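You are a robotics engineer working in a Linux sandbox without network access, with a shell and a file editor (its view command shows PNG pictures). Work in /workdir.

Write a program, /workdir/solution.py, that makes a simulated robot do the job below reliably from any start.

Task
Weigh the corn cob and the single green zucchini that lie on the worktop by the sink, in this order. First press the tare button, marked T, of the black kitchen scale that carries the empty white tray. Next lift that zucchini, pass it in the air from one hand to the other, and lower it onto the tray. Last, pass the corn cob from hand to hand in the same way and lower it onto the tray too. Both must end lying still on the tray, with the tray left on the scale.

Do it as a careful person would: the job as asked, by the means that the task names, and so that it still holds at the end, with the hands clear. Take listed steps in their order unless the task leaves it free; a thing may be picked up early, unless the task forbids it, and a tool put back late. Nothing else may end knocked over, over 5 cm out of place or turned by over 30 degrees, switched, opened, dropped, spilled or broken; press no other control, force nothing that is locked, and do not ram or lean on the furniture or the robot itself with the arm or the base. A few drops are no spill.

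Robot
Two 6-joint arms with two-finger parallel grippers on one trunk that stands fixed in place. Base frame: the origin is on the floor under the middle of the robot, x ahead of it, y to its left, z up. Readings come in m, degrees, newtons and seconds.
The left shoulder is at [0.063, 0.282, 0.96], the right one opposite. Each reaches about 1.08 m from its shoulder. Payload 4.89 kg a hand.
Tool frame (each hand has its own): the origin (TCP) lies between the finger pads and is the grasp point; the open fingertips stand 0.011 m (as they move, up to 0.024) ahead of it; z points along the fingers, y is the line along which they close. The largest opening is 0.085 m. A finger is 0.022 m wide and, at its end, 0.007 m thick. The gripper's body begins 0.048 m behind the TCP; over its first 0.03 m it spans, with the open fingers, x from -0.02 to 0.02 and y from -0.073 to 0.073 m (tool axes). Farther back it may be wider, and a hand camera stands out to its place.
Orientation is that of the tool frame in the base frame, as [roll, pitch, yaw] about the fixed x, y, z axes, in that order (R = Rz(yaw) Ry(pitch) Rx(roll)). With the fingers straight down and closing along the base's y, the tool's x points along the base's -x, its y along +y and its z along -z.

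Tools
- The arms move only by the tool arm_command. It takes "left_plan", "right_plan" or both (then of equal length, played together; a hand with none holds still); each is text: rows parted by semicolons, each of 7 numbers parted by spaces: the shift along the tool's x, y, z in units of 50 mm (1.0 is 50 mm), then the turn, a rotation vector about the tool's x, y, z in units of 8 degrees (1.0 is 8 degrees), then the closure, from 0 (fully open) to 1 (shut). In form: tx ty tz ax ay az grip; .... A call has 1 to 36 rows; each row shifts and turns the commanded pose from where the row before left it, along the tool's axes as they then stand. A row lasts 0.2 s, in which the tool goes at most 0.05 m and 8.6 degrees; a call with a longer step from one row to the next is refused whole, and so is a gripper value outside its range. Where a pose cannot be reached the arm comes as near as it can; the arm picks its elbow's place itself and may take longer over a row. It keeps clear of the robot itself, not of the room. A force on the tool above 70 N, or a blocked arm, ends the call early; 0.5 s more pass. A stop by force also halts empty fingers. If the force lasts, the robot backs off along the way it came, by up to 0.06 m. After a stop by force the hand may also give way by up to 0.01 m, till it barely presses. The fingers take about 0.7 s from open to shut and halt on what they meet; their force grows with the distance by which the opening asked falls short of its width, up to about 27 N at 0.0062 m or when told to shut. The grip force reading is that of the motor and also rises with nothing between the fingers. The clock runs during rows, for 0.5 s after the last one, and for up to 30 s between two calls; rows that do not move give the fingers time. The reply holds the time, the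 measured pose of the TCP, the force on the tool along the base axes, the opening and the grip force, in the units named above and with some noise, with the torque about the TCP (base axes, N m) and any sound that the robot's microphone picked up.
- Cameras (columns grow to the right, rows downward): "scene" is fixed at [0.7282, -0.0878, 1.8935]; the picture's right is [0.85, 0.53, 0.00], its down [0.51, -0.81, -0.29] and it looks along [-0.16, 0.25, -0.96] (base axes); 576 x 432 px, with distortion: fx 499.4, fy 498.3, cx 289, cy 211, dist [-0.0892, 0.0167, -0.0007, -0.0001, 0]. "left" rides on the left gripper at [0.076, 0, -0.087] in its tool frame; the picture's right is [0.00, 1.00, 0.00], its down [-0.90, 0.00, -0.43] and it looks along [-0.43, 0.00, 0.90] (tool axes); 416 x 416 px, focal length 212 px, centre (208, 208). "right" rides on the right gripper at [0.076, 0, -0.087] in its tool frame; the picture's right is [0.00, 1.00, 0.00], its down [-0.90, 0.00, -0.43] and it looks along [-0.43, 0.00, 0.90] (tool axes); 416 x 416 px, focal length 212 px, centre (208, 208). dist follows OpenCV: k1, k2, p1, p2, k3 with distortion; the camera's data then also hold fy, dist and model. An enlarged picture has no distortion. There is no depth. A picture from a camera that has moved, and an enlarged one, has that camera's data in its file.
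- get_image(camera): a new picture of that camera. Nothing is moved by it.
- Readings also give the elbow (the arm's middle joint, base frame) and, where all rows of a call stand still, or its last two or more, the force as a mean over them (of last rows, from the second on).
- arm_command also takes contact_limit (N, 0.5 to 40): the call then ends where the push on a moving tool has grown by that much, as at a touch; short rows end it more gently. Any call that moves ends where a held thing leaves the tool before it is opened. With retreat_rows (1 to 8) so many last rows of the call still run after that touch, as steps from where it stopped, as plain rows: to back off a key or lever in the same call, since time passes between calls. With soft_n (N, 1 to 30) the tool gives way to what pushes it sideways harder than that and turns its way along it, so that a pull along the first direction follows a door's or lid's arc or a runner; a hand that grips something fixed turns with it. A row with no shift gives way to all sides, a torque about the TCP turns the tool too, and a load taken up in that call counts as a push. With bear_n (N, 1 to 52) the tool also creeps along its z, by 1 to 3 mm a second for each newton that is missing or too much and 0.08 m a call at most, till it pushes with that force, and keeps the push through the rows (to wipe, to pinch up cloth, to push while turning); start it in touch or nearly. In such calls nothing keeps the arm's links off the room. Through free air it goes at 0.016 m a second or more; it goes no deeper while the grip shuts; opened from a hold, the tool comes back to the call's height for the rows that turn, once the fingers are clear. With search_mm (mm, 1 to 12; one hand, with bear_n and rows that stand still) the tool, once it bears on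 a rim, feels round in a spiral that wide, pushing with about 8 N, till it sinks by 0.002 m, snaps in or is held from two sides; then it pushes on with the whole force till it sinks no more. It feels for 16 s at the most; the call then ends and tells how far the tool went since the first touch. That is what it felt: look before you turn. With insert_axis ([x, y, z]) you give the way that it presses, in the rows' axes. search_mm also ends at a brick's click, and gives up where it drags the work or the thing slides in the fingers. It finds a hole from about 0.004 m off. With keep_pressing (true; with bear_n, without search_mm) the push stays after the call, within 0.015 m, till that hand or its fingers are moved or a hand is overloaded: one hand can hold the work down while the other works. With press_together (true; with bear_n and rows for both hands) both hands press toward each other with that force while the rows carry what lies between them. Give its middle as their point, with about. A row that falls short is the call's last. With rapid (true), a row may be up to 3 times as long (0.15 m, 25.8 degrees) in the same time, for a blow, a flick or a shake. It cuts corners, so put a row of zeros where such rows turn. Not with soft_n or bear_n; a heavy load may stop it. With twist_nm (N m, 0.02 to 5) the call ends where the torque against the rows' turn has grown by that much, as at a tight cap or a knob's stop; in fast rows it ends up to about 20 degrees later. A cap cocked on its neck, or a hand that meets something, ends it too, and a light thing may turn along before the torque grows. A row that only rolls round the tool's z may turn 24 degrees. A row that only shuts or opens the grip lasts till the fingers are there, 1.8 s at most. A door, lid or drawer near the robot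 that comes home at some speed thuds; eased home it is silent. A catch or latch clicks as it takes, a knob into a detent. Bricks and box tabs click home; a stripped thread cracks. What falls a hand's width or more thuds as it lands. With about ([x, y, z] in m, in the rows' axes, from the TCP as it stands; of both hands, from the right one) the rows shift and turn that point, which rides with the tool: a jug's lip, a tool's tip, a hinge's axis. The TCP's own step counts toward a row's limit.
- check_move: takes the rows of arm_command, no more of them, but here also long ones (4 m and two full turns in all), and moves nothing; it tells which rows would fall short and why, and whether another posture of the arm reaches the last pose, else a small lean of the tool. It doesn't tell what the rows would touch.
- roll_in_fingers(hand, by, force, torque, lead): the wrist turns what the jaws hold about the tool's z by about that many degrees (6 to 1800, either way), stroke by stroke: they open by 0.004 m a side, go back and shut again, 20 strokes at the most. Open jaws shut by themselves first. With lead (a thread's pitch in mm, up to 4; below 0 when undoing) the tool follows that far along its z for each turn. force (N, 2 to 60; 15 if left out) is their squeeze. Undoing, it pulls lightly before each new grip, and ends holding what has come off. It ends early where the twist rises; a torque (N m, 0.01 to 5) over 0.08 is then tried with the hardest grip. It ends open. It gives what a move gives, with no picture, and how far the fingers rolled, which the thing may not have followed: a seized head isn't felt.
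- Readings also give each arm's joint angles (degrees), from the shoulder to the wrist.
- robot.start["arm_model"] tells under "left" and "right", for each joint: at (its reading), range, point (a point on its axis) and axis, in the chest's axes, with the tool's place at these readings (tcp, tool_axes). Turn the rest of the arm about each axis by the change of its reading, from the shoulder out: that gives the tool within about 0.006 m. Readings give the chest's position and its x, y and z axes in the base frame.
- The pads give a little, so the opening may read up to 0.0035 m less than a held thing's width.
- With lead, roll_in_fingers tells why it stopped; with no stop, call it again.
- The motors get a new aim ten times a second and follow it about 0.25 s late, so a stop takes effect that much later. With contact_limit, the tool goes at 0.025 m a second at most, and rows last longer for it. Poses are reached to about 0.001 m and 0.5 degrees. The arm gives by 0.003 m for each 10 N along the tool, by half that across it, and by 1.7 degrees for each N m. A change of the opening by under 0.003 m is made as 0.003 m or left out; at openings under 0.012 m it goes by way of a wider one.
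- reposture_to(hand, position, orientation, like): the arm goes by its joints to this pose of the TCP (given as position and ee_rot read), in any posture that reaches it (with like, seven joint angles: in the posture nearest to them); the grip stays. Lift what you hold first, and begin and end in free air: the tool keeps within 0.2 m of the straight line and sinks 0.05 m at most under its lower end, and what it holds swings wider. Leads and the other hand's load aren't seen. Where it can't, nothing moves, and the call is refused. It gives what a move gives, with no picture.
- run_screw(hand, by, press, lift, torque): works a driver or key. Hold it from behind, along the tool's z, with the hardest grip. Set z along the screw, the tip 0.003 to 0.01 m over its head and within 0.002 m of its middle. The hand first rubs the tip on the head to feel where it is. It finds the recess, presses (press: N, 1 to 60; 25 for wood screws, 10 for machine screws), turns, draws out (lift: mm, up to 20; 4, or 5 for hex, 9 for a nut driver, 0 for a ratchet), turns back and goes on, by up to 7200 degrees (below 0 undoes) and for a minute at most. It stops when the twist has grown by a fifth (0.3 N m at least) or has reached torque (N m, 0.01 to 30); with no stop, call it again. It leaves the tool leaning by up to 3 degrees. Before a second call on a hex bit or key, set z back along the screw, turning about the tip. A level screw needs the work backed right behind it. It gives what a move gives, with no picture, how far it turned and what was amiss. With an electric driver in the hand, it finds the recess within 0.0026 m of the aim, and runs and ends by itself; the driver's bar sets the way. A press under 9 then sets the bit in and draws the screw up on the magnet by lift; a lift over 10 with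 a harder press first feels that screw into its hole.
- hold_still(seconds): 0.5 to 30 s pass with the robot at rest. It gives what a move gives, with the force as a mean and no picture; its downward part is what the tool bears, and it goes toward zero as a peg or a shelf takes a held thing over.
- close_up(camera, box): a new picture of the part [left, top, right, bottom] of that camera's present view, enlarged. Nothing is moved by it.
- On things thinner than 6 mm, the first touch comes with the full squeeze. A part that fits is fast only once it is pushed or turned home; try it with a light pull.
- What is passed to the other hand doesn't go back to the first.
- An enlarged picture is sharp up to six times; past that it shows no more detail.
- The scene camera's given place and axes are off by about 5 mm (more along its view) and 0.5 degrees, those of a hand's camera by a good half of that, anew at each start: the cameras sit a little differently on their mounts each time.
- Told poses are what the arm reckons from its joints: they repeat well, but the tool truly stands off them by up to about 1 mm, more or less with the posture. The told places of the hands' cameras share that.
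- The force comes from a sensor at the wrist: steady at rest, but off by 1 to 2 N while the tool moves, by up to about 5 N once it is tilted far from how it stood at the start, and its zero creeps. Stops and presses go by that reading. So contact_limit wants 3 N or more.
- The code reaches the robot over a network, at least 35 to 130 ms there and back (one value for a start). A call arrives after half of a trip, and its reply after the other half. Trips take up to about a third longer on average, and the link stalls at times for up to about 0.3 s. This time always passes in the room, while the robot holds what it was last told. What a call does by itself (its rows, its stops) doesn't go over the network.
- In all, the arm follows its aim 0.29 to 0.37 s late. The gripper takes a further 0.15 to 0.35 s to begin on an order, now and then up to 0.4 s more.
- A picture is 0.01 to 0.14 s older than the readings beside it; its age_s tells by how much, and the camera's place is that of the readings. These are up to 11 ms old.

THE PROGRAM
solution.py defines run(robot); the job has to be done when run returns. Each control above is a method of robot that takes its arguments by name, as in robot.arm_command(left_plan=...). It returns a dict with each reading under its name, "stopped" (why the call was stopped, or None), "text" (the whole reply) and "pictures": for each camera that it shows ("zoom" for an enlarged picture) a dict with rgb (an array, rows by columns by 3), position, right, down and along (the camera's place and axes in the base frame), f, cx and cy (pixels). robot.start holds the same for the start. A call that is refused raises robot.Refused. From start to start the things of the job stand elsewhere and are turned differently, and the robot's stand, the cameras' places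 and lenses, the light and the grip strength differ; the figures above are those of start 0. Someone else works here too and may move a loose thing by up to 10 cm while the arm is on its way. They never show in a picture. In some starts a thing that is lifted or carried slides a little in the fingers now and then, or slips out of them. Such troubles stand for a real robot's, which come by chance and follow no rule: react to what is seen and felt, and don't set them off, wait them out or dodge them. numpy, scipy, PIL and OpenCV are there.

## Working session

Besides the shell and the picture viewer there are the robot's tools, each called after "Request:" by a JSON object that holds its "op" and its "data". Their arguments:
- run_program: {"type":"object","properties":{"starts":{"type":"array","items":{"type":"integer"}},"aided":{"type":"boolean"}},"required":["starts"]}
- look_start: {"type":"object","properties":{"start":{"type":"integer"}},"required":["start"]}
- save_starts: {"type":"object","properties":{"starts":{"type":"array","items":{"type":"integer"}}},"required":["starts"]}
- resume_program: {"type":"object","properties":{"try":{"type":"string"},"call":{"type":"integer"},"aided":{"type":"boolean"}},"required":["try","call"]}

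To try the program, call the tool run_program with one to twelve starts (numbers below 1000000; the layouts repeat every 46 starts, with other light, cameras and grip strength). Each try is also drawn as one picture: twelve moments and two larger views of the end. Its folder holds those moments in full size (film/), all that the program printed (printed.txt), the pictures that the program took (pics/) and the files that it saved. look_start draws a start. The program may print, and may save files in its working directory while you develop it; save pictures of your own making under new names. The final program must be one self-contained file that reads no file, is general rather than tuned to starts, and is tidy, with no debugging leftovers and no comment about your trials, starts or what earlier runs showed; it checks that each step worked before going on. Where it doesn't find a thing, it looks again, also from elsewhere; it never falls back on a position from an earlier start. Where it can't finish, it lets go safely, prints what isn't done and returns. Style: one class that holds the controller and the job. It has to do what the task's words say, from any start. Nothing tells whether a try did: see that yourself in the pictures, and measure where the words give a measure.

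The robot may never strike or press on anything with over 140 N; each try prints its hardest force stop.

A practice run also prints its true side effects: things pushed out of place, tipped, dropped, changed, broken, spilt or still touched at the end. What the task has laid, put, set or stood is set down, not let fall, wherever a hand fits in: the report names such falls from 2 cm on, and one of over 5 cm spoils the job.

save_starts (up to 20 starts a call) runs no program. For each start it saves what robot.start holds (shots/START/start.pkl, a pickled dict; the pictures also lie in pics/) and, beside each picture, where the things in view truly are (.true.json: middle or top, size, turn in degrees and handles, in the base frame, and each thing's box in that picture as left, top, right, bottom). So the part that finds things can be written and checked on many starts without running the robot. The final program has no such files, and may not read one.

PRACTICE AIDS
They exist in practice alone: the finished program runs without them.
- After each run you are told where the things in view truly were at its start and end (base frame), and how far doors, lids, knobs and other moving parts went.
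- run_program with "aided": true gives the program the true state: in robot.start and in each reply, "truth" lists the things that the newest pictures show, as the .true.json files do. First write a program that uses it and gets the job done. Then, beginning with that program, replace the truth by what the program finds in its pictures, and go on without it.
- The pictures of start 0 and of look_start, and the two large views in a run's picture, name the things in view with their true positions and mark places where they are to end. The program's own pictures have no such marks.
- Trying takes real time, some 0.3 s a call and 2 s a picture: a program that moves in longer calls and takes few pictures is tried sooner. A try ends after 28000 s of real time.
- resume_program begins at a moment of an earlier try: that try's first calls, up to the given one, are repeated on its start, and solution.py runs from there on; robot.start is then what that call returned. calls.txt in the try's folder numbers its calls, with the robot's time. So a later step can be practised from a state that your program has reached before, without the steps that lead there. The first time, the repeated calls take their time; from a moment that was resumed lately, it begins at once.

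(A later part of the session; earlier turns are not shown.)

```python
        if self._tool(hand)[2, 3] > tool[2, 3] + 0.011:
            self._glide(hand, self._lifted(tool))
            raise RuntimeError("it touched down too early")
        self._release(thing, hand, plan.opening)

    def _take_hold(self, thing, hand, grip):
        self._grip(hand, SHUT)
        if not self._has_hold(hand, thing):
            raise RuntimeError("the fingers closed on nothing")
        thing.holder, thing.in_hand = hand, inv(grip)
        self._track(thing, [hand])

    def _release(self, thing, hand, opening):
        thing.lying, thing.holder = self._tool(hand) @ thing.in_hand, None
        self._grip(hand, opening)
        self._glide(hand, self._backed(self.aim[hand]), step=0.012)
        self._grip(hand, WIDE)

    def _let_go(self):
        """Sets down whatever is still held, on the worktop, and clears both hands away."""
        for thing in self.things:
            if thing.holder and not self._has_hold(thing.holder, thing):
                thing.holder = thing.lying = None
        holders = [thing.holder for thing in self.things]
        for hand in SIDE:
            if hand not in holders and self.aim[hand][0, 3] > REST_PLACE[0] + 0.05:
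                self._grip(hand, max(self.opening[hand], 0.06))
                self._glide(hand, self._backed(self.aim[hand], 0.06))
                self._grip(hand, WIDE)
                self._rest(hand)
        for thing in self.things:
            if thing.holder:
                hand = thing.holder
                try:
                    self._put_down(thing, *self._worktop_spots(thing))
                except RuntimeError as trouble:
                    print(f"Setting the {thing.name} down: {trouble}.")
                    self._feel_down(thing, hand)
                self._rest(hand)

    def _feel_down(self, thing, hand):
        """The last resort: straight down until something bears the vegetable, then open."""
        if thing.holder:
            fall = self._pose(z=WORKTOP - self.aim[hand][2, 3])
            self._glide(hand, fall @ self.aim[hand], step=0.003, contact_limit=4)
            self._release(thing, hand, 0.065)
        self._grip(hand, WIDE)

    def _has_hold(self, hand, thing):
        return abs(self.readings[f"{hand}_finger_gap"] - 1.8 * thing.radius) < 0.012

    def _check_hold(self):
        for thing in self.things:
            if thing.holder and not self._has_hold(thing.holder, thing):
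                thing.holder = thing.lying = None
                raise RuntimeError(f"the {thing.name} has slipped out of the hand")

    def _on_tray(self, thing):
        """Whether the vegetable lies inside the rim, down on the tray's floor."""
        spheres = self._carry(inv(self.tray) @ thing.lying, thing.spheres)
        return (self._outline(spheres, TRAY_HALF).max() < 0
                and thing.lying[2, 3] < TRAY_FLOOR + thing.radius + 0.01)

    @staticmethod
    def _held_at(thing):
        """Where along its axis the pads hold the vegetable."""
        return (inv(thing.in_hand) @ [0, 0, 0.004, 1])[0]

    # ------------------------------------------------------------------ planning

    def _plan_press(self):
        """The hand, and its pose with the shut fingertips on the button."""
        lean, heading, yaw = self._grid(range(0, 41, 5), range(-60, 61, 20), range(-30, 31, 10))
        frames = (self.scale @ self._pose(y=BUTTON_Y, z=BUTTON_TOP, pitch=-lean, yaw=heading)
                  @ self._pose(roll=180, yaw=yaw - heading + 180))
        downhill = np.clip(-frames[:, 2, :2] * 0.1, (-0.008, -0.005), (0.008, 0.005))
        tools = frames @ self._pose(*-downhill.T, -self._finger_tip(SHUT))
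        options = []
        for hand in SIDE:
            cost = (lean / 10) ** 2 + (yaw / 30) ** 2 + self._reach_cost(hand, tools)
            cost += self._reach_cost(hand, self._backed(tools))
            best, total = self._cheapest(cost, lambda i: self._gap_cost(self._room_gap(
                self._body(hand, self._pose(z=0.004) @ tools[i], SHUT), None)))
            options.append((total, hand, best))
        total, hand, best = min(options)
        if not np.isfinite(total):
            raise RuntimeError("the tare button is out of reach")
        return hand, tools[best]

    def _plan_pick(self, thing, hands):
        """The best hold beside the lying vegetable's middle, leaving room for the other hand."""
        end, along, lean, flip, depth, roll, skew, opening = self._grid(
            (0, 180), thing.holds, range(-10, 61, 10), (0, 180), (0.004, 0.008, 0.012, 0.016),
            range(-35, 36, 7), (-16, -8, 0, 8, 16), (0.062, 0.072, WIDE))
        cost = (self._hold_cost(thing, along, lean, depth) + (roll / 20) ** 2 + (skew / 7) ** 2
                + (WIDE - opening) * 30)
        tools = thing.lying @ self._hold(end, along, lean, flip, depth, roll, skew)
        lying = np.broadcast_to(thing.lying, tools.shape)
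        options = []
        for hand in hands:
            turn = Rotation.from_matrix(self.aim[hand][:3, :3].T @ tools[:, :3, :3]).magnitude()
            best, total = self._best_landing(thing, hand, tools, lying, opening, cost + 0.3 * turn)
            options.append((total - 10 * SIDE[hand] * thing.lying[1, 3], hand, best))
        total, hand, best = min(options)
        if not np.isfinite(total):
            raise RuntimeError("no hold on it can be reached")
        grip = self._hold(end[best], along[best], lean[best], flip[best], depth[best])
        return SimpleNamespace(hand=hand, tool=tools[best], grip=grip, opening=opening[best])

    def _plan_placing(self, thing, hand, grips, grip_cost, spots, spot_cost):
        """The best of the given holds and spots for laying the vegetable down."""
        grip, spot, tools, cost = self._placings(grips, grip_cost, spots, spot_cost)
        opening = 2 * thing.radius + 0.014
        best, total = self._best_landing(
            thing, hand, tools, spots[spot], np.full(len(cost), opening), cost)
        if not np.isfinite(total):
            raise RuntimeError("no place for it can be reached")
        return SimpleNamespace(tool=tools[best], grip=grips[grip[best]], opening=opening)

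    def _placings(self, grips, grip_cost, spots, spot_cost):
        """Every hold at every spot, rolled about the vegetable's axis in several ways."""
        rolls = np.arange(-30, 31, 10 if len(grips) > 1 else 5)
        grip, spot, roll = self._grid(range(len(grips)), range(len(spots)), range(len(rolls)))
        rolled = self._pose(roll=rolls)[:, None] @ grips
        cost = (grip_cost + np.zeros(len(grips)))[grip] + spot_cost[spot] + (rolls[roll] / 20) ** 2
        return grip, spot, spots[spot] @ rolled[roll, grip], cost

    def _second_holds(self, thing, end, along):
        lean, flip, depth = self._grid((10, 25, 40, 52), (0, 180), (0.004, 0.009, 0.014))
        return self._hold(end, along, lean, flip, depth), self._hold_cost(thing, along, lean, depth)

    def _plan_meeting(self, thing):
        """Where and how both hands hold the vegetable at once, low over the worktop."""
        giver, taker = thing.holder, OTHER[thing.holder]
        hold, held_at = inv(thing.in_hand), self._held_at(thing)
        along = np.clip(HAND_SPACING - abs(held_at), 0.012, thing.holds[-1])
        grips, grip_cost = self._second_holds(thing, 180 * (held_at > 0), along)
        grip = self._plan_placing(thing, taker, grips, grip_cost, *self._tray_spots(thing)).grip

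        turns = np.arange(-180, 180, 15)
        taking = self._pose(roll=turns) @ grip
        backs = (0, 0.015, 0.03, 0.05)
        gaps = [self._gap_between(self._hand(self._backed(hold, a), giver_opening),
                                  self._hand(self._backed(taking, b), taker_opening))
                for back in backs for a, b, giver_opening, taker_opening in (
                    (0, back, 2 * thing.radius, WIDE), (back, 0, WIDE, 2 * thing.radius))]
        turn_cost = self._gap_cost(np.min(gaps, axis=0))

        x, y, z, pitch, yaw = self._grid(
            (0.72, 0.78, 0.84), (-0.1, 0, 0.1), (1.02, 1.06, 1.11), (-20, 0, 20), range(0, 360, 15))
        sites = self._pose(x, y, z, pitch=pitch, yaw=yaw)
        site_cost = (z - 1.02) * 40 + (pitch / 15) ** 2 + abs(y) * 3 + (0.84 - x) * 5
        rolls = np.arange(-75, 76, 15)
        rolled = sites[:, None] @ self._pose(roll=rolls)
        tools, costs = {}, {}
        for hand, held in ((giver, hold), (taker, grip)):
            tools[hand] = rolled @ held
            costs[hand] = (self._reach_cost(hand, tools[hand]) + (rolls / 70) ** 2
                           + self._reach_cost(hand, self._backed(tools[hand])))
        travel = self._joints_for(giver, tools[giver]) - self._joints_for(giver, self.aim[giver])
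        costs[giver] += np.nan_to_num(abs(travel).max(axis=-1)) / 200
        site, first, second = self._grid(range(len(sites)), range(len(rolls)), range(len(rolls)))
        turn = (rolls[second] - rolls[first] - turns[0]) // 15
        cost = (site_cost[site] + costs[giver][site, first] + costs[taker][site, second]
                + turn_cost[turn])

        def crowding(i):
            giving, taking = tools[giver][site[i], first[i]], tools[taker][site[i], second[i]]
            arms = self._arm(giver, giving), self._arm(taker, taking)
            bodies = self._body(giver, giving, WIDE), self._body(taker, taking, WIDE)
            gaps = [self._room_gap(body, thing) - 0.015 for body in bodies]
            gaps += [self._room_gap(self._carry(sites[site[i]], thing.spheres), thing) - 0.02]
            gaps += [self._gap_between(arm, body) - 0.03 for arm, body in zip(arms, bodies[::-1])]
            return self._gap_cost(np.min(gaps, axis=0))

        best, total = self._cheapest(cost, crowding)
        if not np.isfinite(total):
            raise RuntimeError("the hands cannot meet on it as it is held")
        return SimpleNamespace(
            giver=tools[giver][site[best], first[best]], grip=grip,
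            taker=tools[taker][site[best], second[best]], turn=self._pose(roll=turns[turn[best]]))

    def _tray_spots(self, thing, make_room=True):
        """Poses on the tray, over the scale and off the rim, that leave room for the other one."""
        x, y, yaw = self._grid(
            np.arange(-0.06, 0.061, 0.012), np.arange(-0.075, 0.076, 0.025), range(0, 360, 15))
        spots = self._pose(x, y, TRAY_FLOOR + thing.radius, yaw=yaw)
        spheres = self._carry(spots, thing.spheres)
        margin = -(self._outline(spheres, TRAY_HALF) + spheres[..., 3]).max(axis=-1) - TRAY_WALL
        spots = self.tray @ spots
        gap = np.minimum(margin, self._room_gap(self._carry(
            self._pose(z=0.01) @ spots, thing.spheres), thing, floors=False) - 0.008)
        cost = self._gap_cost(gap, wanted=0.016) + (x / 0.08) ** 2 + (y / 0.12) ** 2
        spots, cost = spots[np.isfinite(cost)], cost[np.isfinite(cost)]
        for later in self.things:
            if make_room and later is not thing and not later.set_down and len(spots):
                cost += self._hindrance(thing, spots, later)
        if not len(spots):
            raise RuntimeError("the tray has no room for it")
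        keep = np.argsort(cost)[:700]
        return spots[keep], cost[keep]

    def _hindrance(self, thing, spots, later):
        """For each spot, the cost of the best way to lay the later vegetable down beside it."""
        on_the_right = later.lying is None or later.lying[1, 3] < self.tray[1, 3]
        hand = "left" if on_the_right else "right"
        places, place_cost = self._tray_spots(later, make_room=False)
        _, place, tools, cost = self._placings(
            *self._second_holds(later, 0, later.holds[0]), places, place_cost)
        opening = np.full(len(cost), 2 * later.radius + 0.014)
        cost = self._landing_cost(later, hand, tools, places[place], opening, cost)
        order = np.argsort(cost)
        best = order[np.unique(place[order], return_index=True)[1]]
        least = np.full(len(spots), 30.0)
        for i in best[np.isfinite(cost[best])]:
            spheres = np.vstack([self._hand(tools[i], opening[i]),
                                 self._carry(places[place[i]], later.spheres + (0, 0, 0, 0.012))])
            gap = self._gap_to(thing, spots, spheres)
            least = np.minimum(least, cost[i] + self._gap_cost(gap, wanted=0.02))
        return least

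    def _worktop_spots(self, thing):
        """Free poses on the worktop that both hands can reach."""
        x, y, yaw = self._grid(
            np.arange(0.70, 0.96, 0.05), np.arange(-0.35, 0.26, 0.05), range(0, 360, 30))
        spots = self._pose(x, y, WORKTOP + thing.radius, yaw=yaw)
        gap = self._room_gap(self._carry(spots, thing.spheres), thing, floors=False)
        cost = self._gap_cost(gap - 0.01, wanted=0.03) + (abs(x - 0.75) + abs(y)) * 5
        cost[self._floor_height(spots[:, :2, 3]) > WORKTOP] = np.inf
        return spots, cost

    def _best_landing(self, thing, hand, tools, lying, opening, cost):
        """The cheapest of the poses in which the hand takes or leaves a lying vegetable."""
        def crowding(i):
            gaps = []
            for back in (0, 0.015, 0.035, 0.06):
                body = self._body(hand, self._backed(tools[i], back), opening[i])
                gaps += [self._room_gap(body, thing), 1.5 * self._gap_to(thing, lying[i], body)]
            gaps.append(self._room_gap(self._hand(tools[i], 1.9 * thing.radius), thing))
            return self._gap_cost(np.min(gaps, axis=0))

        return self._cheapest(self._landing_cost(thing, hand, tools, lying, opening, cost), crowding)

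    def _landing_cost(self, thing, hand, tools, lying, opening, cost):
        """Adds the quick terms: the fingers' height over the ground, and the arm's reach."""
        ground = lying[:, 2, 3] - thing.radius
        height = np.empty(len(tools))
        for width in np.unique(opening):
            pick = opening == width
            spheres = np.vstack([self._hand_shape(w)[:22] for w in (width, 1.9 * thing.radius)])
            height[pick] = (tools[pick, 2, :3] @ spheres[:, :3].T - spheres[:, 3]).min(axis=1)
        cost = cost + np.where(height + tools[:, 2, 3] - ground > 0.002, 0, np.inf)
        for stage in (lambda t: t, self._lifted, self._backed):
            left = np.isfinite(cost)
            cost[left] += self._reach_cost(hand, stage(tools[left])) / 2
        return cost

    def _hold(self, end, along, lean, flip, depth, roll=0, skew=0):
        """The tool's pose in a vegetable's frame: astride one half, leaning toward that end."""
        return (self._pose(yaw=end) @ self._pose(x=along, roll=roll, yaw=skew)
                @ self._pose(pitch=lean) @ self._pose(z=depth, roll=180, yaw=flip))

    @staticmethod
    def _hold_cost(thing, along, lean, depth):
        return (((along - thing.holds[0]) / 0.008) ** 2 + ((lean - 8) / 30) ** 2
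                + ((depth - 0.004) / 0.006) ** 2)

    def _reach_cost(self, hand, tools):
        """Rises near a stretched elbow, a straight wrist and the joints' ends; else near zero."""
        _, _, elbow, tilt, wrist, spin = np.moveaxis(self._joints_for(hand, tools), -1, 0)
        cost = ((np.maximum(35 - elbow, 0) / 16) ** 2 + (np.maximum(abs(spin) - 150, 0) / 20) ** 2
                + (np.maximum(abs(wrist - 90) - 45, 0) / 15) ** 2)
        fine = ((elbow > 8) & (elbow < 150) & (tilt > 25) & (tilt < 255)
                & (abs(wrist - 90) < 72) & (abs(spin) < 171))
        return np.where(fine, cost, np.inf)

    @staticmethod
    def _gap_cost(gap, wanted=WANTED_GAP):
        return np.where(gap > 0, 8 * (np.maximum(wanted - gap, 0) / wanted) ** 2, np.inf)

    @staticmethod
    def _cheapest(cost, extra_cost, batch=150, limit=9000):
        """The index and total of the cheapest option; the dear extra cost is worked out lazily."""
        order = np.argsort(cost)[:limit]
        order = order[np.isfinite(cost[order])]
        best, least = 0, np.inf
        for start in range(0, len(order), batch):
            some = order[start:start + batch]
            if cost[some[0]] >= least:
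                break
            total = cost[some] + extra_cost(some)
            if total.min() < least:
                best, least = some[total.argmin()], total.min()
        return best, least

    # ------------------------------------------------------------------ shapes and gaps

    @staticmethod
    def _finger_tip(opening):
        """How far the fingertips stand ahead of the TCP; the fingers swing on links."""
        return np.sqrt(0.0571 ** 2 - (opening / 2 - 0.005) ** 2) - 0.0325

    def _hand_shape(self, opening):
        """The gripper as spheres in the tool frame; the first 22 are the ends of the fingers."""
        face, tip = opening / 2, self._finger_tip(opening)
        knuckle = np.array([face + 0.0245, tip - 0.052])
        crank = np.array([0.062 - 0.09 * max(0.04 - opening, 0), -0.066 - 0.26 * opening])
        joint, root = np.array([face + 0.007, tip - 0.043]), np.array([0.013, -0.08])
        finger = [(0.0085, face + 0.005, tip - 0.002, 0.002), (0.0085, face + 0.002, tip - 0.002, 0.002),
                  (0.005, face + 0.009, tip - 0.011, 0.005), (0.005, face + 0.007, tip - 0.024, 0.007),
                  (0.007, *knuckle, 0.008)]
        links = [(0.005, face + 0.007, tip - 0.034, 0.008)]
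        links += [(0.007, *(knuckle + t * (crank - knuckle)), 0.008) for t in (0.33, 0.67, 1)]
        links += [(0.011, *(joint + t * (root - joint)), 0.008) for t in (0, 0.25, 0.5, 0.75)]
        mirrors = np.array([(1, 1, 1, 1), (-1, 1, 1, 1), (1, -1, 1, 1), (-1, -1, 1, 1)])
        mounts = [(0.081, 0, -0.102, 0.022), (-0.043, 0, -0.103, 0.024)]
        housing = [(0, 0.011, -0.067, 0.018), (0, -0.011, -0.067, 0.018), (0, 0.025, -0.087, 0.022),
                   (0, -0.025, -0.087, 0.022), (0, 0, -0.125, 0.042), (0, 0, -0.165, 0.042)]
        return np.vstack([(mirrors[:, None] * finger).reshape(-1, 4), mounts,
                          (mirrors[:, None] * links).reshape(-1, 4), housing])

    def _hand(self, tools, opening):
        widths, which = np.unique(opening, return_inverse=True)
        shapes = np.array([self._hand_shape(width) for width in widths])
        return self._carry(tools, shapes[which.reshape(np.shape(opening))])

    def _arm(self, hand, tools):
        """The arm's links, from the shoulder to the gripper, as spheres."""
        shoulder, elbow, forearm_end, wrist_start, wrist, inward = self._links(
            hand, self._joints_for(hand, tools))[1]
        along = tools[..., :3, 2]
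        links = ((shoulder + 0.138 * inward, elbow + 0.138 * inward, 0.06, 5),
                 (elbow + 0.06 * inward, elbow, 0.065, 2), (elbow, forearm_end, 0.042, 8),
                 (forearm_end - 0.02 * inward, wrist_start, 0.046, 4),
                 (1.3 * wrist_start - 0.3 * wrist, wrist, 0.046, 4),
                 (wrist - 0.025 * along, wrist + 0.05 * along, 0.045, 3))
        spheres = [np.insert(a + t * (b - a), 3, radius, axis=-1)
                   for a, b, radius, count in links for t in np.linspace(0, 1, count)]
        return np.nan_to_num(np.stack(spheres, axis=-2), nan=0.0)

    def _body(self, hand, tools, opening):
        return np.concatenate([self._hand(tools, opening), self._arm(hand, tools)], axis=-2)

    def _lowest_finger(self, hand):
        tips = self._hand(self._tool(hand), self.opening[hand])[:20, :3]
        return tips[tips[:, 2].argmin()]

    def _room_gap(self, spheres, handled, floors=True):
        """The least gap to the room and the things in it. Level surfaces are known more
        exactly than the rest, so a gap above them counts threefold."""
        centres, radii, height = spheres[..., :3], spheres[..., 3], spheres[..., 2]
        over_top = np.maximum(WORK_CENTRE[0] - WORK_HALF[0] - centres[..., 0], 0)
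        level = np.where(over_top > 0, np.hypot(over_top, np.maximum(height - WORKTOP, 0)),
                         height - WORKTOP)
        gap = WALL_X + 0.01 - centres[..., 0]
        if self.tray is not None:
            scale = self._outline(self._carry(
                inv(self.scale @ self._pose(x=SCALE_MIDDLE)), spheres), SCALE_HALF) - 0.004
            tray = self._outline(self._carry(inv(self.tray), spheres), TRAY_HALF)
            for outline, top in ((scale, SCALE_TOP), (tray, TRAY_FLOOR)):
                level = np.minimum(level, np.hypot(np.maximum(outline, 0), np.maximum(height - top, 0)))
            rim = np.maximum(abs(tray + TRAY_WALL / 2) - TRAY_WALL / 2, 0)
            gap = np.minimum(gap, np.hypot(rim, np.maximum(height - TRAY_RIM, 0)))
        if self.clutter is not None:
            gap = np.minimum(gap, self.clutter.query(centres, distance_upper_bound=0.12)[0] + 0.004)
        gap = gap - radii
        if floors:
            gap = np.minimum(gap, 3 * (level - radii))
        gap = gap.min(axis=-1)
        for thing in self.things:
            if thing is not handled and thing.lying is not None:
                gap = np.minimum(gap, self._gap_to(thing, thing.lying, spheres))
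        return gap

    def _gap_to(self, thing, poses, spheres):
        """The least gap between the spheres and a vegetable at the given pose or poses."""
        offsets = spheres[..., :3] - poses[..., None, :3, 3]
        axis = poses[..., None, :3, 0]
        along = np.clip((offsets * axis).sum(axis=-1), thing.spheres[0, 0], thing.spheres[-1, 0])
        radius = np.interp(along, thing.stations, thing.radii)
        return (norm(offsets - along[..., None] * axis, axis=-1) - radius - spheres[..., 3]).min(axis=-1)

    @staticmethod
    def _gap_between(first, second):
        distance = norm(first[..., :, None, :3] - second[..., None, :, :3], axis=-1)
        return (distance - first[..., :, None, 3] - second[..., None, :, 3]).min(axis=(-1, -2))

    @staticmethod
    def _outline(points, half):
        """Signed distance in x and y from the edge of a rectangle about the origin."""
        beyond = abs(points[..., :2]) - half
        return norm(np.maximum(beyond, 0), axis=-1) + np.minimum(beyond.max(axis=-1), 0)

    def _floor_height(self, places):
        """The height of the worktop, scale, tray or rim at the given x and y."""
        height = np.full(places.shape[:-1], WORKTOP)
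        if self.tray is not None:
            body = self.scale @ self._pose(x=SCALE_MIDDLE)
            scale = self._outline((places - body[:2, 3]) @ body[:2, :2], SCALE_HALF)
            tray = self._outline((places - self.tray[:2, 3]) @ self.tray[:2, :2], TRAY_HALF)
            height = np.select([tray < -TRAY_WALL, tray < 0, scale < 0],
                               [TRAY_FLOOR, TRAY_RIM, SCALE_TOP], height)
        return height

    def _resting(self, thing, x, y, yaw):
        """The pose in which a vegetable at this place lies on what is under it."""
        along = np.arange(thing.stations[0] + 0.014, thing.stations[-1] - 0.014, 0.003)
        places = (x, y) + np.outer(along, (np.cos(np.radians(yaw)), np.sin(np.radians(yaw))))
        lowest = self._floor_height(places) + np.interp(along, thing.stations, thing.radii)
        slopes = np.linspace(-0.5, 0.5, 101)
        middles = (lowest - np.outer(slopes, along)).max(axis=1) + 0.001 * abs(slopes)
        pitch = -np.degrees(np.arctan(slopes[middles.argmin()]))
        return self._pose(x, y, middles.min(), pitch=pitch, yaw=yaw)

    # ------------------------------------------------------------------ kinematics

    @staticmethod
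    def _pose(x=0.0, y=0.0, z=0.0, roll=0.0, pitch=0.0, yaw=0.0):
        """Poses from places and fixed-axis angles; arrays are broadcast."""
        x, y, z, *angles = np.broadcast_arrays(x, y, z, roll, pitch, yaw)
        (cr, cp, cy), (sr, sp, sy) = np.cos(np.radians(angles)), np.sin(np.radians(angles))
        rows = np.array([[cy * cp, cy * sp * sr - sy * cr, cy * sp * cr + sy * sr, x],
                         [sy * cp, sy * sp * sr + cy * cr, sy * sp * cr - cy * sr, y],
                         [-sp, cp * sr, cp * cr, z], [0 * sp, 0 * sp, 0 * sp, 0 * sp + 1]])
        return np.ascontiguousarray(np.moveaxis(rows, (0, 1), (-2, -1)))

    @staticmethod
    def _grid(*axes):
        return [values.ravel() for values in np.meshgrid(*axes, indexing="ij")]

    @staticmethod
    def _carry(poses, points):
        """Points or spheres given in a frame, in the frame that its poses are given in."""
        moved = points[..., :3] @ np.swapaxes(poses[..., :3, :3], -1, -2) + poses[..., None, :3, 3]
        rest = np.broadcast_to(points[..., 3:], moved.shape[:-1] + (points.shape[-1] - 3,))
        return np.concatenate([moved, rest], axis=-1)

    @staticmethod
    def _backed(tools, distance=STAND_OFF):
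        """Drawn back along the fingers."""
        moved = tools.copy()
        moved[..., :3, 3] -= distance * tools[..., :3, 2]
        return moved

    @staticmethod
    def _lifted(tools, height=LIFT):
        """Raised, and drawn in a little where the hand leans, which spares the arm's reach."""
        moved = tools.copy()
        moved[..., :2, 3] -= 0.3 * height * tools[..., :2, 2]
        moved[..., 2, 3] += height
        return moved

    @staticmethod
    def _is_near(first, second, distance, angle):
        turn = Rotation.from_matrix(first[:3, :3].T @ second[:3, :3]).magnitude()
        return norm(first[:3, 3] - second[:3, 3]) < distance and np.degrees(turn) < angle

    @staticmethod
    def _joints_for(hand, tools):
        """The six joint angles, with the elbow up, for the tool poses; NaN where out of reach."""
        side, along = SIDE[hand], tools[..., :3, 2]
        wrist = tools[..., :3, 3] - HAND_LENGTH * along - ARM_BASE * (1, side, 1)
        with np.errstate(invalid="ignore", divide="ignore"):
            heading = (np.arctan2(wrist[..., 1], wrist[..., 0])
                       + side * np.arcsin(WRIST_OFFSET / norm(wrist[..., :2], axis=-1)))
            ahead = np.stack([np.cos(heading), np.sin(heading), 0 * heading], axis=-1)
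            across = np.stack([-np.sin(heading), np.cos(heading), 0 * heading], axis=-1)
            link = np.cross(along, across)
            link /= norm(link, axis=-1, keepdims=True)
            out = ((wrist - WRIST_LINK * link) * ahead).sum(axis=-1)
            up = wrist[..., 2] - WRIST_LINK * link[..., 2]
            elbow = np.arccos((out ** 2 + up ** 2 - UPPER_ARM ** 2 - FOREARM ** 2)
                              / (2 * UPPER_ARM * FOREARM))
            shoulder = np.arctan2(out, up) - np.arctan2(
                FOREARM * np.sin(elbow), UPPER_ARM + FOREARM * np.cos(elbow))
            dip = np.arctan2(-link[..., 2], (link * ahead).sum(axis=-1))
            bend = np.arccos(-side * (along * across).sum(axis=-1))
            spin = np.arctan2(-side * (link * tools[..., :3, 1]).sum(axis=-1),
                              -(link * tools[..., :3, 0]).sum(axis=-1))
        return np.degrees(np.stack(
            [-side * heading, shoulder, elbow, shoulder + elbow - dip, bend, spin], axis=-1))

    def _links(self, hand, joints):
        """The tool poses for joint angles, with the links' ends and the way to the robot's middle."""
        side = SIDE[hand]
        base, shoulder, elbow, tilt, bend, spin = np.moveaxis(joints, -1, 0)
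        at_shoulder = self._pose(*ARM_BASE * (1, side, 1), pitch=shoulder, yaw=-side * base)
        at_elbow = at_shoulder @ self._pose(z=UPPER_ARM, pitch=elbow)
        at_forearm_end = at_elbow @ self._pose(z=FOREARM, pitch=-tilt)
        at_wrist_start = at_forearm_end @ self._pose(y=-side * WRIST_OFFSET)
        at_wrist = at_wrist_start @ self._pose(x=WRIST_LINK, roll=side * (bend - 90))
        tools = at_wrist @ self._pose(z=-HAND_LENGTH, roll=180, yaw=180 + side * spin)
        frames = (at_shoulder, at_elbow, at_forearm_end, at_wrist_start, at_wrist)
        return tools, [frame[..., :3, 3] for frame in frames] + [-side * at_shoulder[..., :3, 1]]

    # ------------------------------------------------------------------ moving

    def _note(self, reply):
        self.readings = reply
        return reply

    def _tool(self, hand):
        return self._pose(*self.readings[f"{hand}_position"], *self.readings[f"{hand}_ee_rot"])

    def _rest(self, hand):
        self._travel(hand, self._pose(*REST_PLACE * (1, SIDE[hand], 1), roll=180, yaw=180))

    def _travel(self, hand, goal):
        """Goes to a pose by the joints, on the lowest arc that is clear."""
        if self._is_near(self.aim[hand], goal, 0.002, 1):
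            return
        start, end = self._joints_for(hand, self.aim[hand]), self._joints_for(hand, goal)
        if np.isnan(start).any():
            start = np.delete(self.readings[f"{hand}_joint angles"], 2)
        if np.isnan(end).any():
            raise RuntimeError("a pose is out of reach")
        load = next((thing for thing in self.things if thing.holder == hand), None)
        other = self._spheres_now(OTHER[hand])

        def arc(rise, late):
            def path(t):
                joints = start + np.outer(t, end - start)
                joints[:, 5] = start[5] + (end[5] - start[5]) * np.interp(t, late, (0, 1))
                joints[:, 1] -= rise * np.sin(np.pi * t) ** 0.7
                return self._links(hand, joints)[0]
            return path

        def cost(path, rise):
            t = np.linspace(0, 1, 41)
            tools = path(t)
            body = self._body(hand, tools, self.readings[f"{hand}_finger_gap"])
            if load:
                body = np.concatenate([body, self._carry(tools @ load.in_hand, load.spheres)], axis=1)
            gap = np.minimum(self._room_gap(body, load), self._gap_between(body, other))
            wanted = np.minimum(0.03, np.minimum(gap[0] + 0.1 * t, gap[-1] + 0.1 * (1 - t)))
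            return 1000 * (wanted - gap).max() + 0.5 * rise, gap.min() > min(gap[0], gap[-1], 0.004) - 0.003

        options = [(*cost(arc(rise, late), rise), rise, late) for rise in (0, 2, 4, 7, 11, 16, 22)
                   for late in ((0, 1), (0, 0.6), (0.4, 1))]
        _, clear, rise, late = min(options, key=lambda option: (not option[1], option[0]))
        if not clear:
            raise RuntimeError("no clear way was found")
        step, turn = (0.03, 6) if load else (0.045, 8)
        if self._follow(hand, arc(rise, late), step, turn):
            raise RuntimeError(f"the {hand} arm was stopped on its way")

    def _glide(self, hand, goal, step=0.02, **options):
        """Goes to a pose in a straight line; tells whether it was stopped."""
        start = self.aim[hand]
        turn = Rotation.from_matrix(start[:3, :3].T @ goal[:3, :3]).as_rotvec()

        def path(t):
            poses = self._pose(*(start[:3, 3] + np.outer(t, goal[:3, 3] - start[:3, 3])).T)
            poses[:, :3, :3] = start[:3, :3] @ Rotation.from_rotvec(np.outer(t, turn)).as_matrix()
            return poses

        return self._follow(hand, path, step, 5, **options)

    def _follow(self, hand, path, step, turn, **options):
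        """Cuts a path, a function from 0..1 to poses, into rows; free moves start and end softly."""
        t = np.linspace(0, 1, 200)
        shifts, turns = self._steps(path(t))
        effort = np.maximum(norm(shifts, axis=1) / step, norm(turns, axis=1) / turn) + 1e-9
        effort = np.r_[0, np.cumsum(effort)]
        ease = 0 if options else 0.5
        share = np.linspace(0, 1, int(effort[-1] * (1 + ease)) + 3)[1:]
        share -= ease * np.sin(2 * np.pi * share) / (2 * np.pi)
        poses = path(np.interp(np.r_[share, 1] * effort[-1], effort, t))
        stopped = any(self._send(hand, poses[first:first + MAX_ROWS], **options)
                      for first in range(0, len(poses), MAX_ROWS))
        self._check_hold()
        if not stopped and not self._is_near(self._tool(hand), self.aim[hand], 0.006, 4):
            self.aim[hand] = self._tool(hand)
            raise RuntimeError(f"the {hand} hand fell short of its goal")
        return stopped

    def _grip(self, hand, opening):
        if opening != self.opening[hand] or abs(self.readings[f"{hand}_finger_gap"] - opening) > 0.01:
            self.opening[hand] = opening
            self._send(hand, np.array([self.aim[hand]] * 3))

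    def _send(self, hand, poses, **options):
        shifts, turns = self._steps(np.concatenate([self.aim[hand][None], poses]))
        closure = np.full(len(poses), 1 - self.opening[hand] / WIDE)
        rows = np.column_stack([shifts / ROW_SHIFT, turns / ROW_TURN, closure])
        plan = ";".join(" ".join(f"{value:.5f}" for value in row) for row in rows)
        reply = self._note(self.robot.arm_command(**{f"{hand}_plan": plan}, **options))
        self.aim[hand] = self._tool(hand) if reply["stopped"] else poses[-1]
        return bool(reply["stopped"])

    @staticmethod
    def _steps(poses):
        """The shift and the turn from each pose to the next, along its own axes."""
        steps = inv(poses[:-1]) @ poses[1:]
        return steps[:, :3, 3], Rotation.from_matrix(steps[:, :3, :3]).as_rotvec(degrees=True)

    def _spheres_now(self, hand, with_load=True):
        tool = self._tool(hand)
        parts = [self._body(hand, tool, self.readings[f"{hand}_finger_gap"])]
        parts += [self._carry(tool @ thing.in_hand, thing.spheres)
                  for thing in self.things if with_load and thing.holder == hand]
        return np.vstack(parts)

    # ------------------------------------------------------------------ finding things

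    def _survey(self, *needed):
        """With the hands out of the way, finds the scale, the tray, the vegetables and the clutter.
        What is needed and not seen is looked for again, then from the hands."""
        for hand in SIDE:
            self._rest(hand)
        for _ in range(2):
            view = self._look("scene")
            missing = [] if self._find_scale(view) else [None]
            lost = [thing for thing in self.things if not self._find(thing, view)]
            missing += [thing for thing in lost if any(thing is other for other in needed)]
            self._find_clutter(view)
            if not missing:
                return
        for hand, x, y in (("left", 0.70, 0.25), ("right", 0.70, -0.25), ("left", 0.85, 0.10),
                           ("right", 0.85, -0.10), ("left", 0.80, 0.45), ("right", 0.80, -0.55)):
            self._travel(hand, self._pose(x, y, 1.15, roll=180, pitch=20, yaw=180))
            view = self._look(hand)
            missing = [thing for thing in missing
                       if not (self._find(thing, view) if thing else self._find_scale(view))]
            self._rest(hand)
            if not missing:
                return
        raise RuntimeError(f"the {missing[0].name if missing[0] else 'scale'} cannot be found")

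    def _find_scale(self, view):
        """Finds the black panel with its display and T, then the tray's rim behind it."""
        def panel(x, y):
            body = self._outline(np.stack([x, y], axis=-1), (0.024, SCALE_HALF[1]))
            display = (abs(x) < DISPLAY_HALF[0]) & (abs(y) < DISPLAY_HALF[1])
            return ((body < -0.002) & ~display, 1), (display, -0.5), (abs(body - 0.012) < 0.005, -0.5)

        def rim(x, y):
            edge = self._outline(np.stack([x, y], axis=-1), TRAY_HALF) + 0.002
            return (abs(edge) < 0.0015, 1), (abs(abs(edge) - 0.005) < 0.0015, -1)

        darkness = np.clip((-0.7 - view.light) / 0.3, -1, 1)
        guess, score = self._match(view, darkness, self._pose(*WORK_CENTRE, SCALE_TOP), WORK_HALF,
                                   panel, 0.11, np.arange(-90, 90, 5))
        if score < 0.8:
            return False
        corners = self._carry(guess, np.array([(x, y, 0) for x in (-0.1, 0.1) for y in (-0.1, 0.1)]))
        try:
            self.scale, _ = self._read_panel(self._enlarge(view, corners), guess)
        except RuntimeError:
            return False
        tray, score = self._match(
            view, view.light + view.blue, self.scale @ self._pose(x=TRAY_MIDDLE, z=TRAY_RIM),
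            (0.07, 0.07), rim, 0.17, np.arange(-24, 25, 1.5), cell=0.0015)
        self.tray = self._pose(z=-TRAY_RIM) @ tray
        return score > 0.04

    def _read_panel(self, view, guess):
        """The scale's pose from its display and T, and whether the display shows one digit only."""
        cell = 0.0005
        frame = self._pose(z=SCALE_TOP + 0.001 - guess[2, 3]) @ guess
        places, grey = self._lay_flat(view, view.rgb[..., 1], frame, (0.05, 0.11), cell)
        panel = grey[(abs(places[..., 0]) < 0.018) & (abs(places[..., 1]) < 0.07)]
        level = cv2.threshold(panel.astype(np.uint8), 0, 255, cv2.THRESH_OTSU)[0]
        bright = (grey > level).astype(np.uint8)
        contours, family = cv2.findContours(bright, cv2.RETR_CCOMP, cv2.CHAIN_APPROX_NONE)
        patches = []
        for contour, relatives in zip(contours, family[0] if contours else ()):
            if relatives[3] < 0:
                outline = places[contour[:, 0, 1], contour[:, 0, 0], :2].astype(np.float32)
                middle, size, _ = cv2.minAreaRect(outline)
                patches.append((np.array(middle), np.sort(size)))
        displays = [middle for middle, size in patches if abs(size / 2 - DISPLAY_HALF).max() < 0.003]
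        marks = [(abs(norm(middle - display) + BUTTON_Y), display, middle)
                 for display in displays for middle, size in patches
                 if 0.004 < size[0] and size[1] < 0.014 and abs(middle[0] - display[0]) < 0.012]
        if not marks or min(mark[0] for mark in marks) > 0.005:
            raise RuntimeError("the display and the T were not made out")
        _, display, button = min(marks, key=lambda mark: mark[0])
        yaw = np.degrees(np.arctan2(button[0] - display[0], display[1] - button[1]))
        frame = frame @ self._pose(*button, yaw=yaw) @ self._pose(y=-BUTTON_Y)
        places, grey = self._lay_flat(view, view.rgb[..., 1], frame, (0.009, 0.0265), cell)
        ink = places[0, (grey < 0.5 * level + 0.5 * np.percentile(grey, 80)).mean(axis=0) > 0.08, 1]
        return self._pose(z=-frame[2, 3]) @ frame, len(ink) > 0 and np.ptp(ink) < 0.032

    def _find(self, thing, view, near=None):
        """Finds a lying vegetable, anywhere on the worktop or within a shove of a pose."""
        def outline(x, y):
            along = np.clip(x, thing.coloured_from + 0.008, thing.stations[-1] - 0.008)
            edge = np.hypot(x - along, y) - np.interp(along, thing.stations, thing.radii)
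            return (edge < -0.003, 0.5), (abs(edge - 0.010) < 0.005, -0.5)

        evidence = self._evidence(thing, view)
        centre, half = (WORK_CENTRE, WORK_HALF) if near is None else (near[:2, 3], (0.13, 0.13))
        guess, _ = self._match(view, evidence, self._pose(*centre, WORKTOP + 0.03), half,
                               outline, 0.135, np.arange(0, 360, 10))
        starts = [guess, guess @ self._pose(x=thing.coloured_from + thing.stations[-1], yaw=180)]
        starts += [] if near is None else [near]
        starts = [(*pose[:2, 3], np.degrees(np.arctan2(pose[1, 0], pose[0, 0]))) for pose in starts]
        place, match = self._fit(
            [(view, self._sharpened(thing, view, evidence))],
            lambda p: [self._carry(self._resting(thing, *p), thing.skin)], starts, (0.008, 0.008, 6))
        lying = self._resting(thing, *place)
        found = self._likeness(thing, view, evidence, lying) > 0.55
        if found or near is None:
            thing.lying = lying if found else None
        return found

    def _track(self, thing, cameras):
        """Measures how the vegetable sits between the pads, in which it may slide and swivel."""
        self._check_hold()
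        tool = self._tool(thing.holder)
        views = [self._look(camera) for camera in cameras]
        maps = [(view, self._sharpened(thing, view, self._evidence(thing, view))) for view in views]

        def in_hand(p):
            return self._pose(z=p[1], pitch=p[2]) @ thing.in_hand @ self._pose(x=p[0])

        starts = [(slide, 0, swivel) for slide in (0, -0.015, 0.015) for swivel in (0, -20, 20, -45, 45)]
        change, _ = self._fit(maps, lambda p: [self._carry(tool @ in_hand(p), thing.skin)],
                              starts, (0.005, 0.003, 5))
        thing.in_hand = in_hand(change)

    def _find_clutter(self, view):
        """Whatever else is coloured or dark on the worktop, as columns that fit its outline."""
        shade = view.light - cv2.blur(view.light, (61, 61))
        mask = ((view.blue < -0.3) | (view.green > 0.3) | (shade < -0.55)) & ~view.hidden
        mask = mask.astype(np.uint8)
        known = [(self._carry(thing.lying, thing.spheres + (0, 0, 0, 0.006)))
                 for thing in self.things if thing.lying is not None]
        for spheres in known:
            mask[self._covered(view, spheres)] = 0
        mask = cv2.morphologyEx(mask, cv2.MORPH_OPEN, np.ones((3, 3)))
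        mask = cv2.morphologyEx(mask, cv2.MORPH_CLOSE, np.ones((9, 9)))
        columns, points = True, [self.bumps]
        for height in np.arange(0.015, CLUTTER_HEIGHT + 0.001, 0.01):
            frame = self._pose(*WORK_CENTRE, WORKTOP + height)
            places, inside = self._lay_flat(view, mask, frame, np.subtract(WORK_HALF, (0.06, 0)), 0.005)
            places = places + frame[:3, 3]
            if columns is True:
                columns = cv2.dilate((self._floor_height(places[..., :2]) > WORKTOP).astype(np.uint8),
                                     np.ones((7, 7))) == 0
            columns &= inside > 0.5
            points.append(places[columns])
        points = np.vstack(points)
        self.clutter = cKDTree(points) if len(points) else None

    def _calibrate(self, hand):
        """Corrects the hand camera's place by where it sees its own two finger pads."""
        view, tool = self._look(hand), self._tool(hand)
        face, tip = self.readings[f"{hand}_finger_gap"] / 2, self._finger_tip(WIDE)
        corners = ((0.011, tip - 0.037), (0.011, tip - 0.003), (0.010, tip - 0.001), (0.008, tip))
        pad = np.array([(sign * x, y, z) for x, z in corners for sign in (1, -1)
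                        for y in (face, face + 0.001)])
        edges = self._edges(-view.light)
        starts = [(x, y, 0) for x in (-0.004, 0, 0.004) for y in (-0.004, 0, 0.004)]
        shift, _ = self._fit(
            [(view, edges)], lambda p: [self._carry(tool, pad * (1, sign, 1) + p) for sign in (1, -1)],
            starts, (0.002, 0.002, 0.002))
        if norm(shift) < 0.012:
            self.camera_shift[hand] -= shift

    # ------------------------------------------------------------------ pictures

    def _look(self, camera):
        """A new picture, with the robot masked and colours measured against the worktop's."""
        view = self._view(camera, self.robot.get_image(camera=camera)["pictures"][camera])
        robot = np.vstack([self._spheres_now(hand, with_load=False) for hand in SIDE])
        view.hidden = self._covered(view, robot + (0, 0, 0, 0.002))
        smooth = np.log(cv2.GaussianBlur(view.rgb, (0, 0), 0.8) + 4)
        frame = self._pose(0.88, -0.1, WORKTOP)
        places, colours = self._lay_flat(view, smooth, frame, (0.25, 0.45), 0.006)
        _, seen = self._lay_flat(view, ~view.hidden, frame, (0.25, 0.45), 0.006)
        bare = (seen > 0.99) & (self._floor_height(places[..., :2] + frame[:2, 3]) == WORKTOP)
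        white = np.median(colours[bare] if bare.sum() > 200 else smooth[~view.hidden], axis=0)
        red, view.light, blue = np.moveaxis(smooth - white, -1, 0)
        view.green, view.blue = view.light - red, blue - (red + view.light) / 2
        return view

    def _enlarge(self, view, points):
        pixels = np.clip(self._project(view, points), 0, view.rgb.shape[1::-1])
        box = [int(value) for value in (*pixels.min(axis=0), *pixels.max(axis=0))]
        return self._view(view.camera, self.robot.close_up(camera=view.camera, box=box)["pictures"]["zoom"])

    def _view(self, camera, picture):
        shift = self.camera_shift[camera]
        if camera in SIDE:
            shift = self._tool(camera)[:3, :3] @ shift
        return SimpleNamespace(
            camera=camera, rgb=np.asarray(picture["rgb"], np.float32),
            position=np.asarray(picture["position"]) + shift,
            axes=np.array([picture["right"], picture["down"], picture["along"]]),
            focal=np.array([picture["f"], picture.get("fy", picture["f"])]),
            centre=np.array([picture["cx"], picture["cy"]]) - 0.5,
            distortion=picture.get("dist", (0, 0, 0, 0, 0)))

    @staticmethod
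    def _project(view, points):
        local = (points - view.position) @ view.axes.T
        x, y = np.moveaxis(np.clip(local[..., :2] / np.maximum(local[..., 2:], 0.005), -9, 9), -1, 0)
        k1, k2, p1, p2, k3 = view.distortion
        square = np.minimum(x * x + y * y, 1)
        bulge = 1 + square * (k1 + square * (k2 + square * k3))
        return view.centre + view.focal * np.stack(
            [x * bulge + 2 * p1 * x * y + p2 * (square + 2 * x * x),
             y * bulge + 2 * p2 * x * y + p1 * (square + 2 * y * y)], axis=-1)

    def _lay_flat(self, view, image, frame, half, cell):
        """Resamples an image on the frame's x-y plane: the places in that frame, and the values."""
        x, y = (np.arange(-round(h / cell), round(h / cell) + 1) * cell for h in half)
        places = np.stack(np.meshgrid(x, y, [0.0], indexing="ij"), axis=-1)[:, :, 0]
        pixels = self._project(view, self._carry(frame, places)).astype(np.float32)
        return places, cv2.remap(image.astype(np.float32), pixels, None, cv2.INTER_LINEAR)

    def _covered(self, view, spheres):
        """The pixels that the spheres cover."""
        mask = np.zeros(view.rgb.shape[:2], np.uint8)
        angles = np.linspace(0, 2 * np.pi, 16, endpoint=False)
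        for *centre, radius in spheres:
            ray = centre - view.position
            distance = norm(ray)
            if distance > radius + 0.005 and ray @ view.axes[2] > 0.3 * radius:
                across = np.linalg.svd(ray[None])[2][1:]
                ring = np.column_stack([np.cos(angles), np.sin(angles)]) @ across
                ring = centre + ring * radius * distance / np.sqrt(distance ** 2 - radius ** 2)
                cv2.fillConvexPoly(mask, cv2.convexHull(self._project(view, ring).astype(np.int32)), 1)
        return mask > 0

    @staticmethod
    def _evidence(thing, view):
        """For each pixel, from -1 to 1, whether it has the vegetable's colour; 0 where unknown."""
        if thing.name == "zucchini":
            green = cv2.GaussianBlur(view.green, (0, 0), 1.5)
            evidence = np.clip((-0.65 - view.light + 2 * np.clip(green, 0, 0.15)) / 0.25, -1, 1)
            evidence *= np.where(evidence > 0, np.interp(green, (0, 0.06, 0.35, 0.45), (0.3, 1, 1, -1)), 1)
        else:
            evidence = np.clip((-0.55 - view.blue) / 0.3, -1, 1)
            evidence *= np.where(evidence < 0, np.interp(view.light, (-1.1, -0.8), (0, 1)), 1)
        return np.where(view.hidden, 0, evidence).astype(np.float32)

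    def _sharpened(self, thing, view, evidence):
        """The evidence, with a pull toward the edges of the vegetable's kind of colour."""
        tone = np.clip(-view.light, 0, 1.2) if thing.name == "zucchini" else np.clip(-view.blue, 0, 1)
        return np.where(view.hidden, 0, evidence + 4 * self._edges(tone))

    @staticmethod
    def _edges(tone):
        return cv2.GaussianBlur(tone, (0, 0), 0.7) - cv2.GaussianBlur(tone, (0, 0), 2.5)

    def _likeness(self, thing, view, evidence, pose):
        """From -1 to 1: how well the colour fills the outline at this pose, and ends there."""
        masks = []
        for swell in (0.9, 1.15, 1.6):
            skin = thing.skin * (1 + (swell - 1) * 0.3, swell, swell)
            hull = cv2.convexHull(self._project(view, self._carry(pose, skin)).astype(np.int32))
            masks.append((cv2.fillConvexPoly(np.zeros(evidence.shape, np.uint8), hull, 1) > 0, hull))
        inside, around = masks[0][0] & ~view.hidden, masks[2][0] & ~masks[1][0] & ~view.hidden
        if inside.sum() < 0.45 * cv2.contourArea(masks[0][1]) or not around.any():
            return -1
        return (evidence[inside].mean() - evidence[around].mean()) / 2

    def _match(self, view, image, frame, half, pattern, reach, yaws, cell=0.003):
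        """Slides and turns a pattern of weighted regions over a plane; the best pose and score."""
        margin = round(reach / cell)
        places, flat = self._lay_flat(view, image, frame, np.add(half, margin * cell), cell)
        x, y = np.mgrid[-margin:margin + 1, -margin:margin + 1] * cell
        best, best_score = None, -np.inf
        for yaw in yaws:
            cos, sin = np.cos(np.radians(yaw)), np.sin(np.radians(yaw))
            kernel = sum(weight * region / region.sum()
                         for region, weight in pattern(cos * x + sin * y, cos * y - sin * x))
            scores = cv2.matchTemplate(flat, kernel.astype(np.float32), cv2.TM_CCORR)
            _, score, _, (column, row) = cv2.minMaxLoc(scores)
            if score > best_score:
                best, best_score = self._pose(*places[row + margin, column + margin], yaw=yaw), score
        return frame @ best, best_score

    def _fit(self, maps, solids, starts, steps):
        """The parameters at which the outlines of convex solids take in the most evidence."""
        middle = solids(np.array(starts[0], float))[0].mean(axis=0)
        tables = [(view, np.cumsum(evidence, axis=1), norm(middle - view.position) / view.focal[0])
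                  for view, evidence in maps]

        def score(parameters):
            return sum(pixel * self._sum_inside(table, self._project(view, solid))
                       for solid in solids(parameters) for view, table, pixel in tables)

        def climb(parameters, sizes):
            best = score(parameters)
            for size in sizes:
                for _ in range(12):
                    trials = parameters + size * moves
                    scores = [score(trial) for trial in trials]
                    if max(scores) <= best:
                        break
                    best, parameters = max(scores), trials[np.argmax(scores)]
            return best, parameters

        moves = np.column_stack(self._grid(*[(-step, 0, step) for step in steps]))
        moves = moves[np.isin(np.count_nonzero(moves, axis=1), (1, 2))]
        starts = sorted(np.array(starts, float), key=score, reverse=True)[:3]
        _, parameters = max((climb(start, (1, 0.5, 0.25)) for start in starts), key=lambda r: r[0])
        best, parameters = climb(parameters, (0.12, 0.06))
        return parameters, best

    @staticmethod
    def _sum_inside(table, pixels):
        """The sum of an image inside the pixels' convex hull, from its running sums along rows."""
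        hull = cv2.convexHull(pixels.astype(np.float32))[:, 0]
        hull = np.roll(hull, -hull[:, 1].argmin(), axis=0)
        bottom = hull[:, 1].argmax()
        rows = np.arange(max(np.ceil(hull[0, 1]), 0), min(hull[bottom, 1], len(table) - 1)).astype(int)
        sums = []
        for chain in (hull[:bottom + 1], np.vstack([hull[:1], hull[:bottom - 1:-1]])):
            columns = np.clip(np.interp(rows, chain[:, 1], chain[:, 0]) - 0.5, 0, table.shape[1] - 1.001)
            whole, part = columns.astype(int), columns % 1
            sums.append((table[rows, whole] * (1 - part) + table[rows, whole + 1] * part).sum())
        return sums[0] - sums[1]


def run(robot):
    WeighingJob(robot).work()
```

```text
New file created successfully at /workdir/job.py
```

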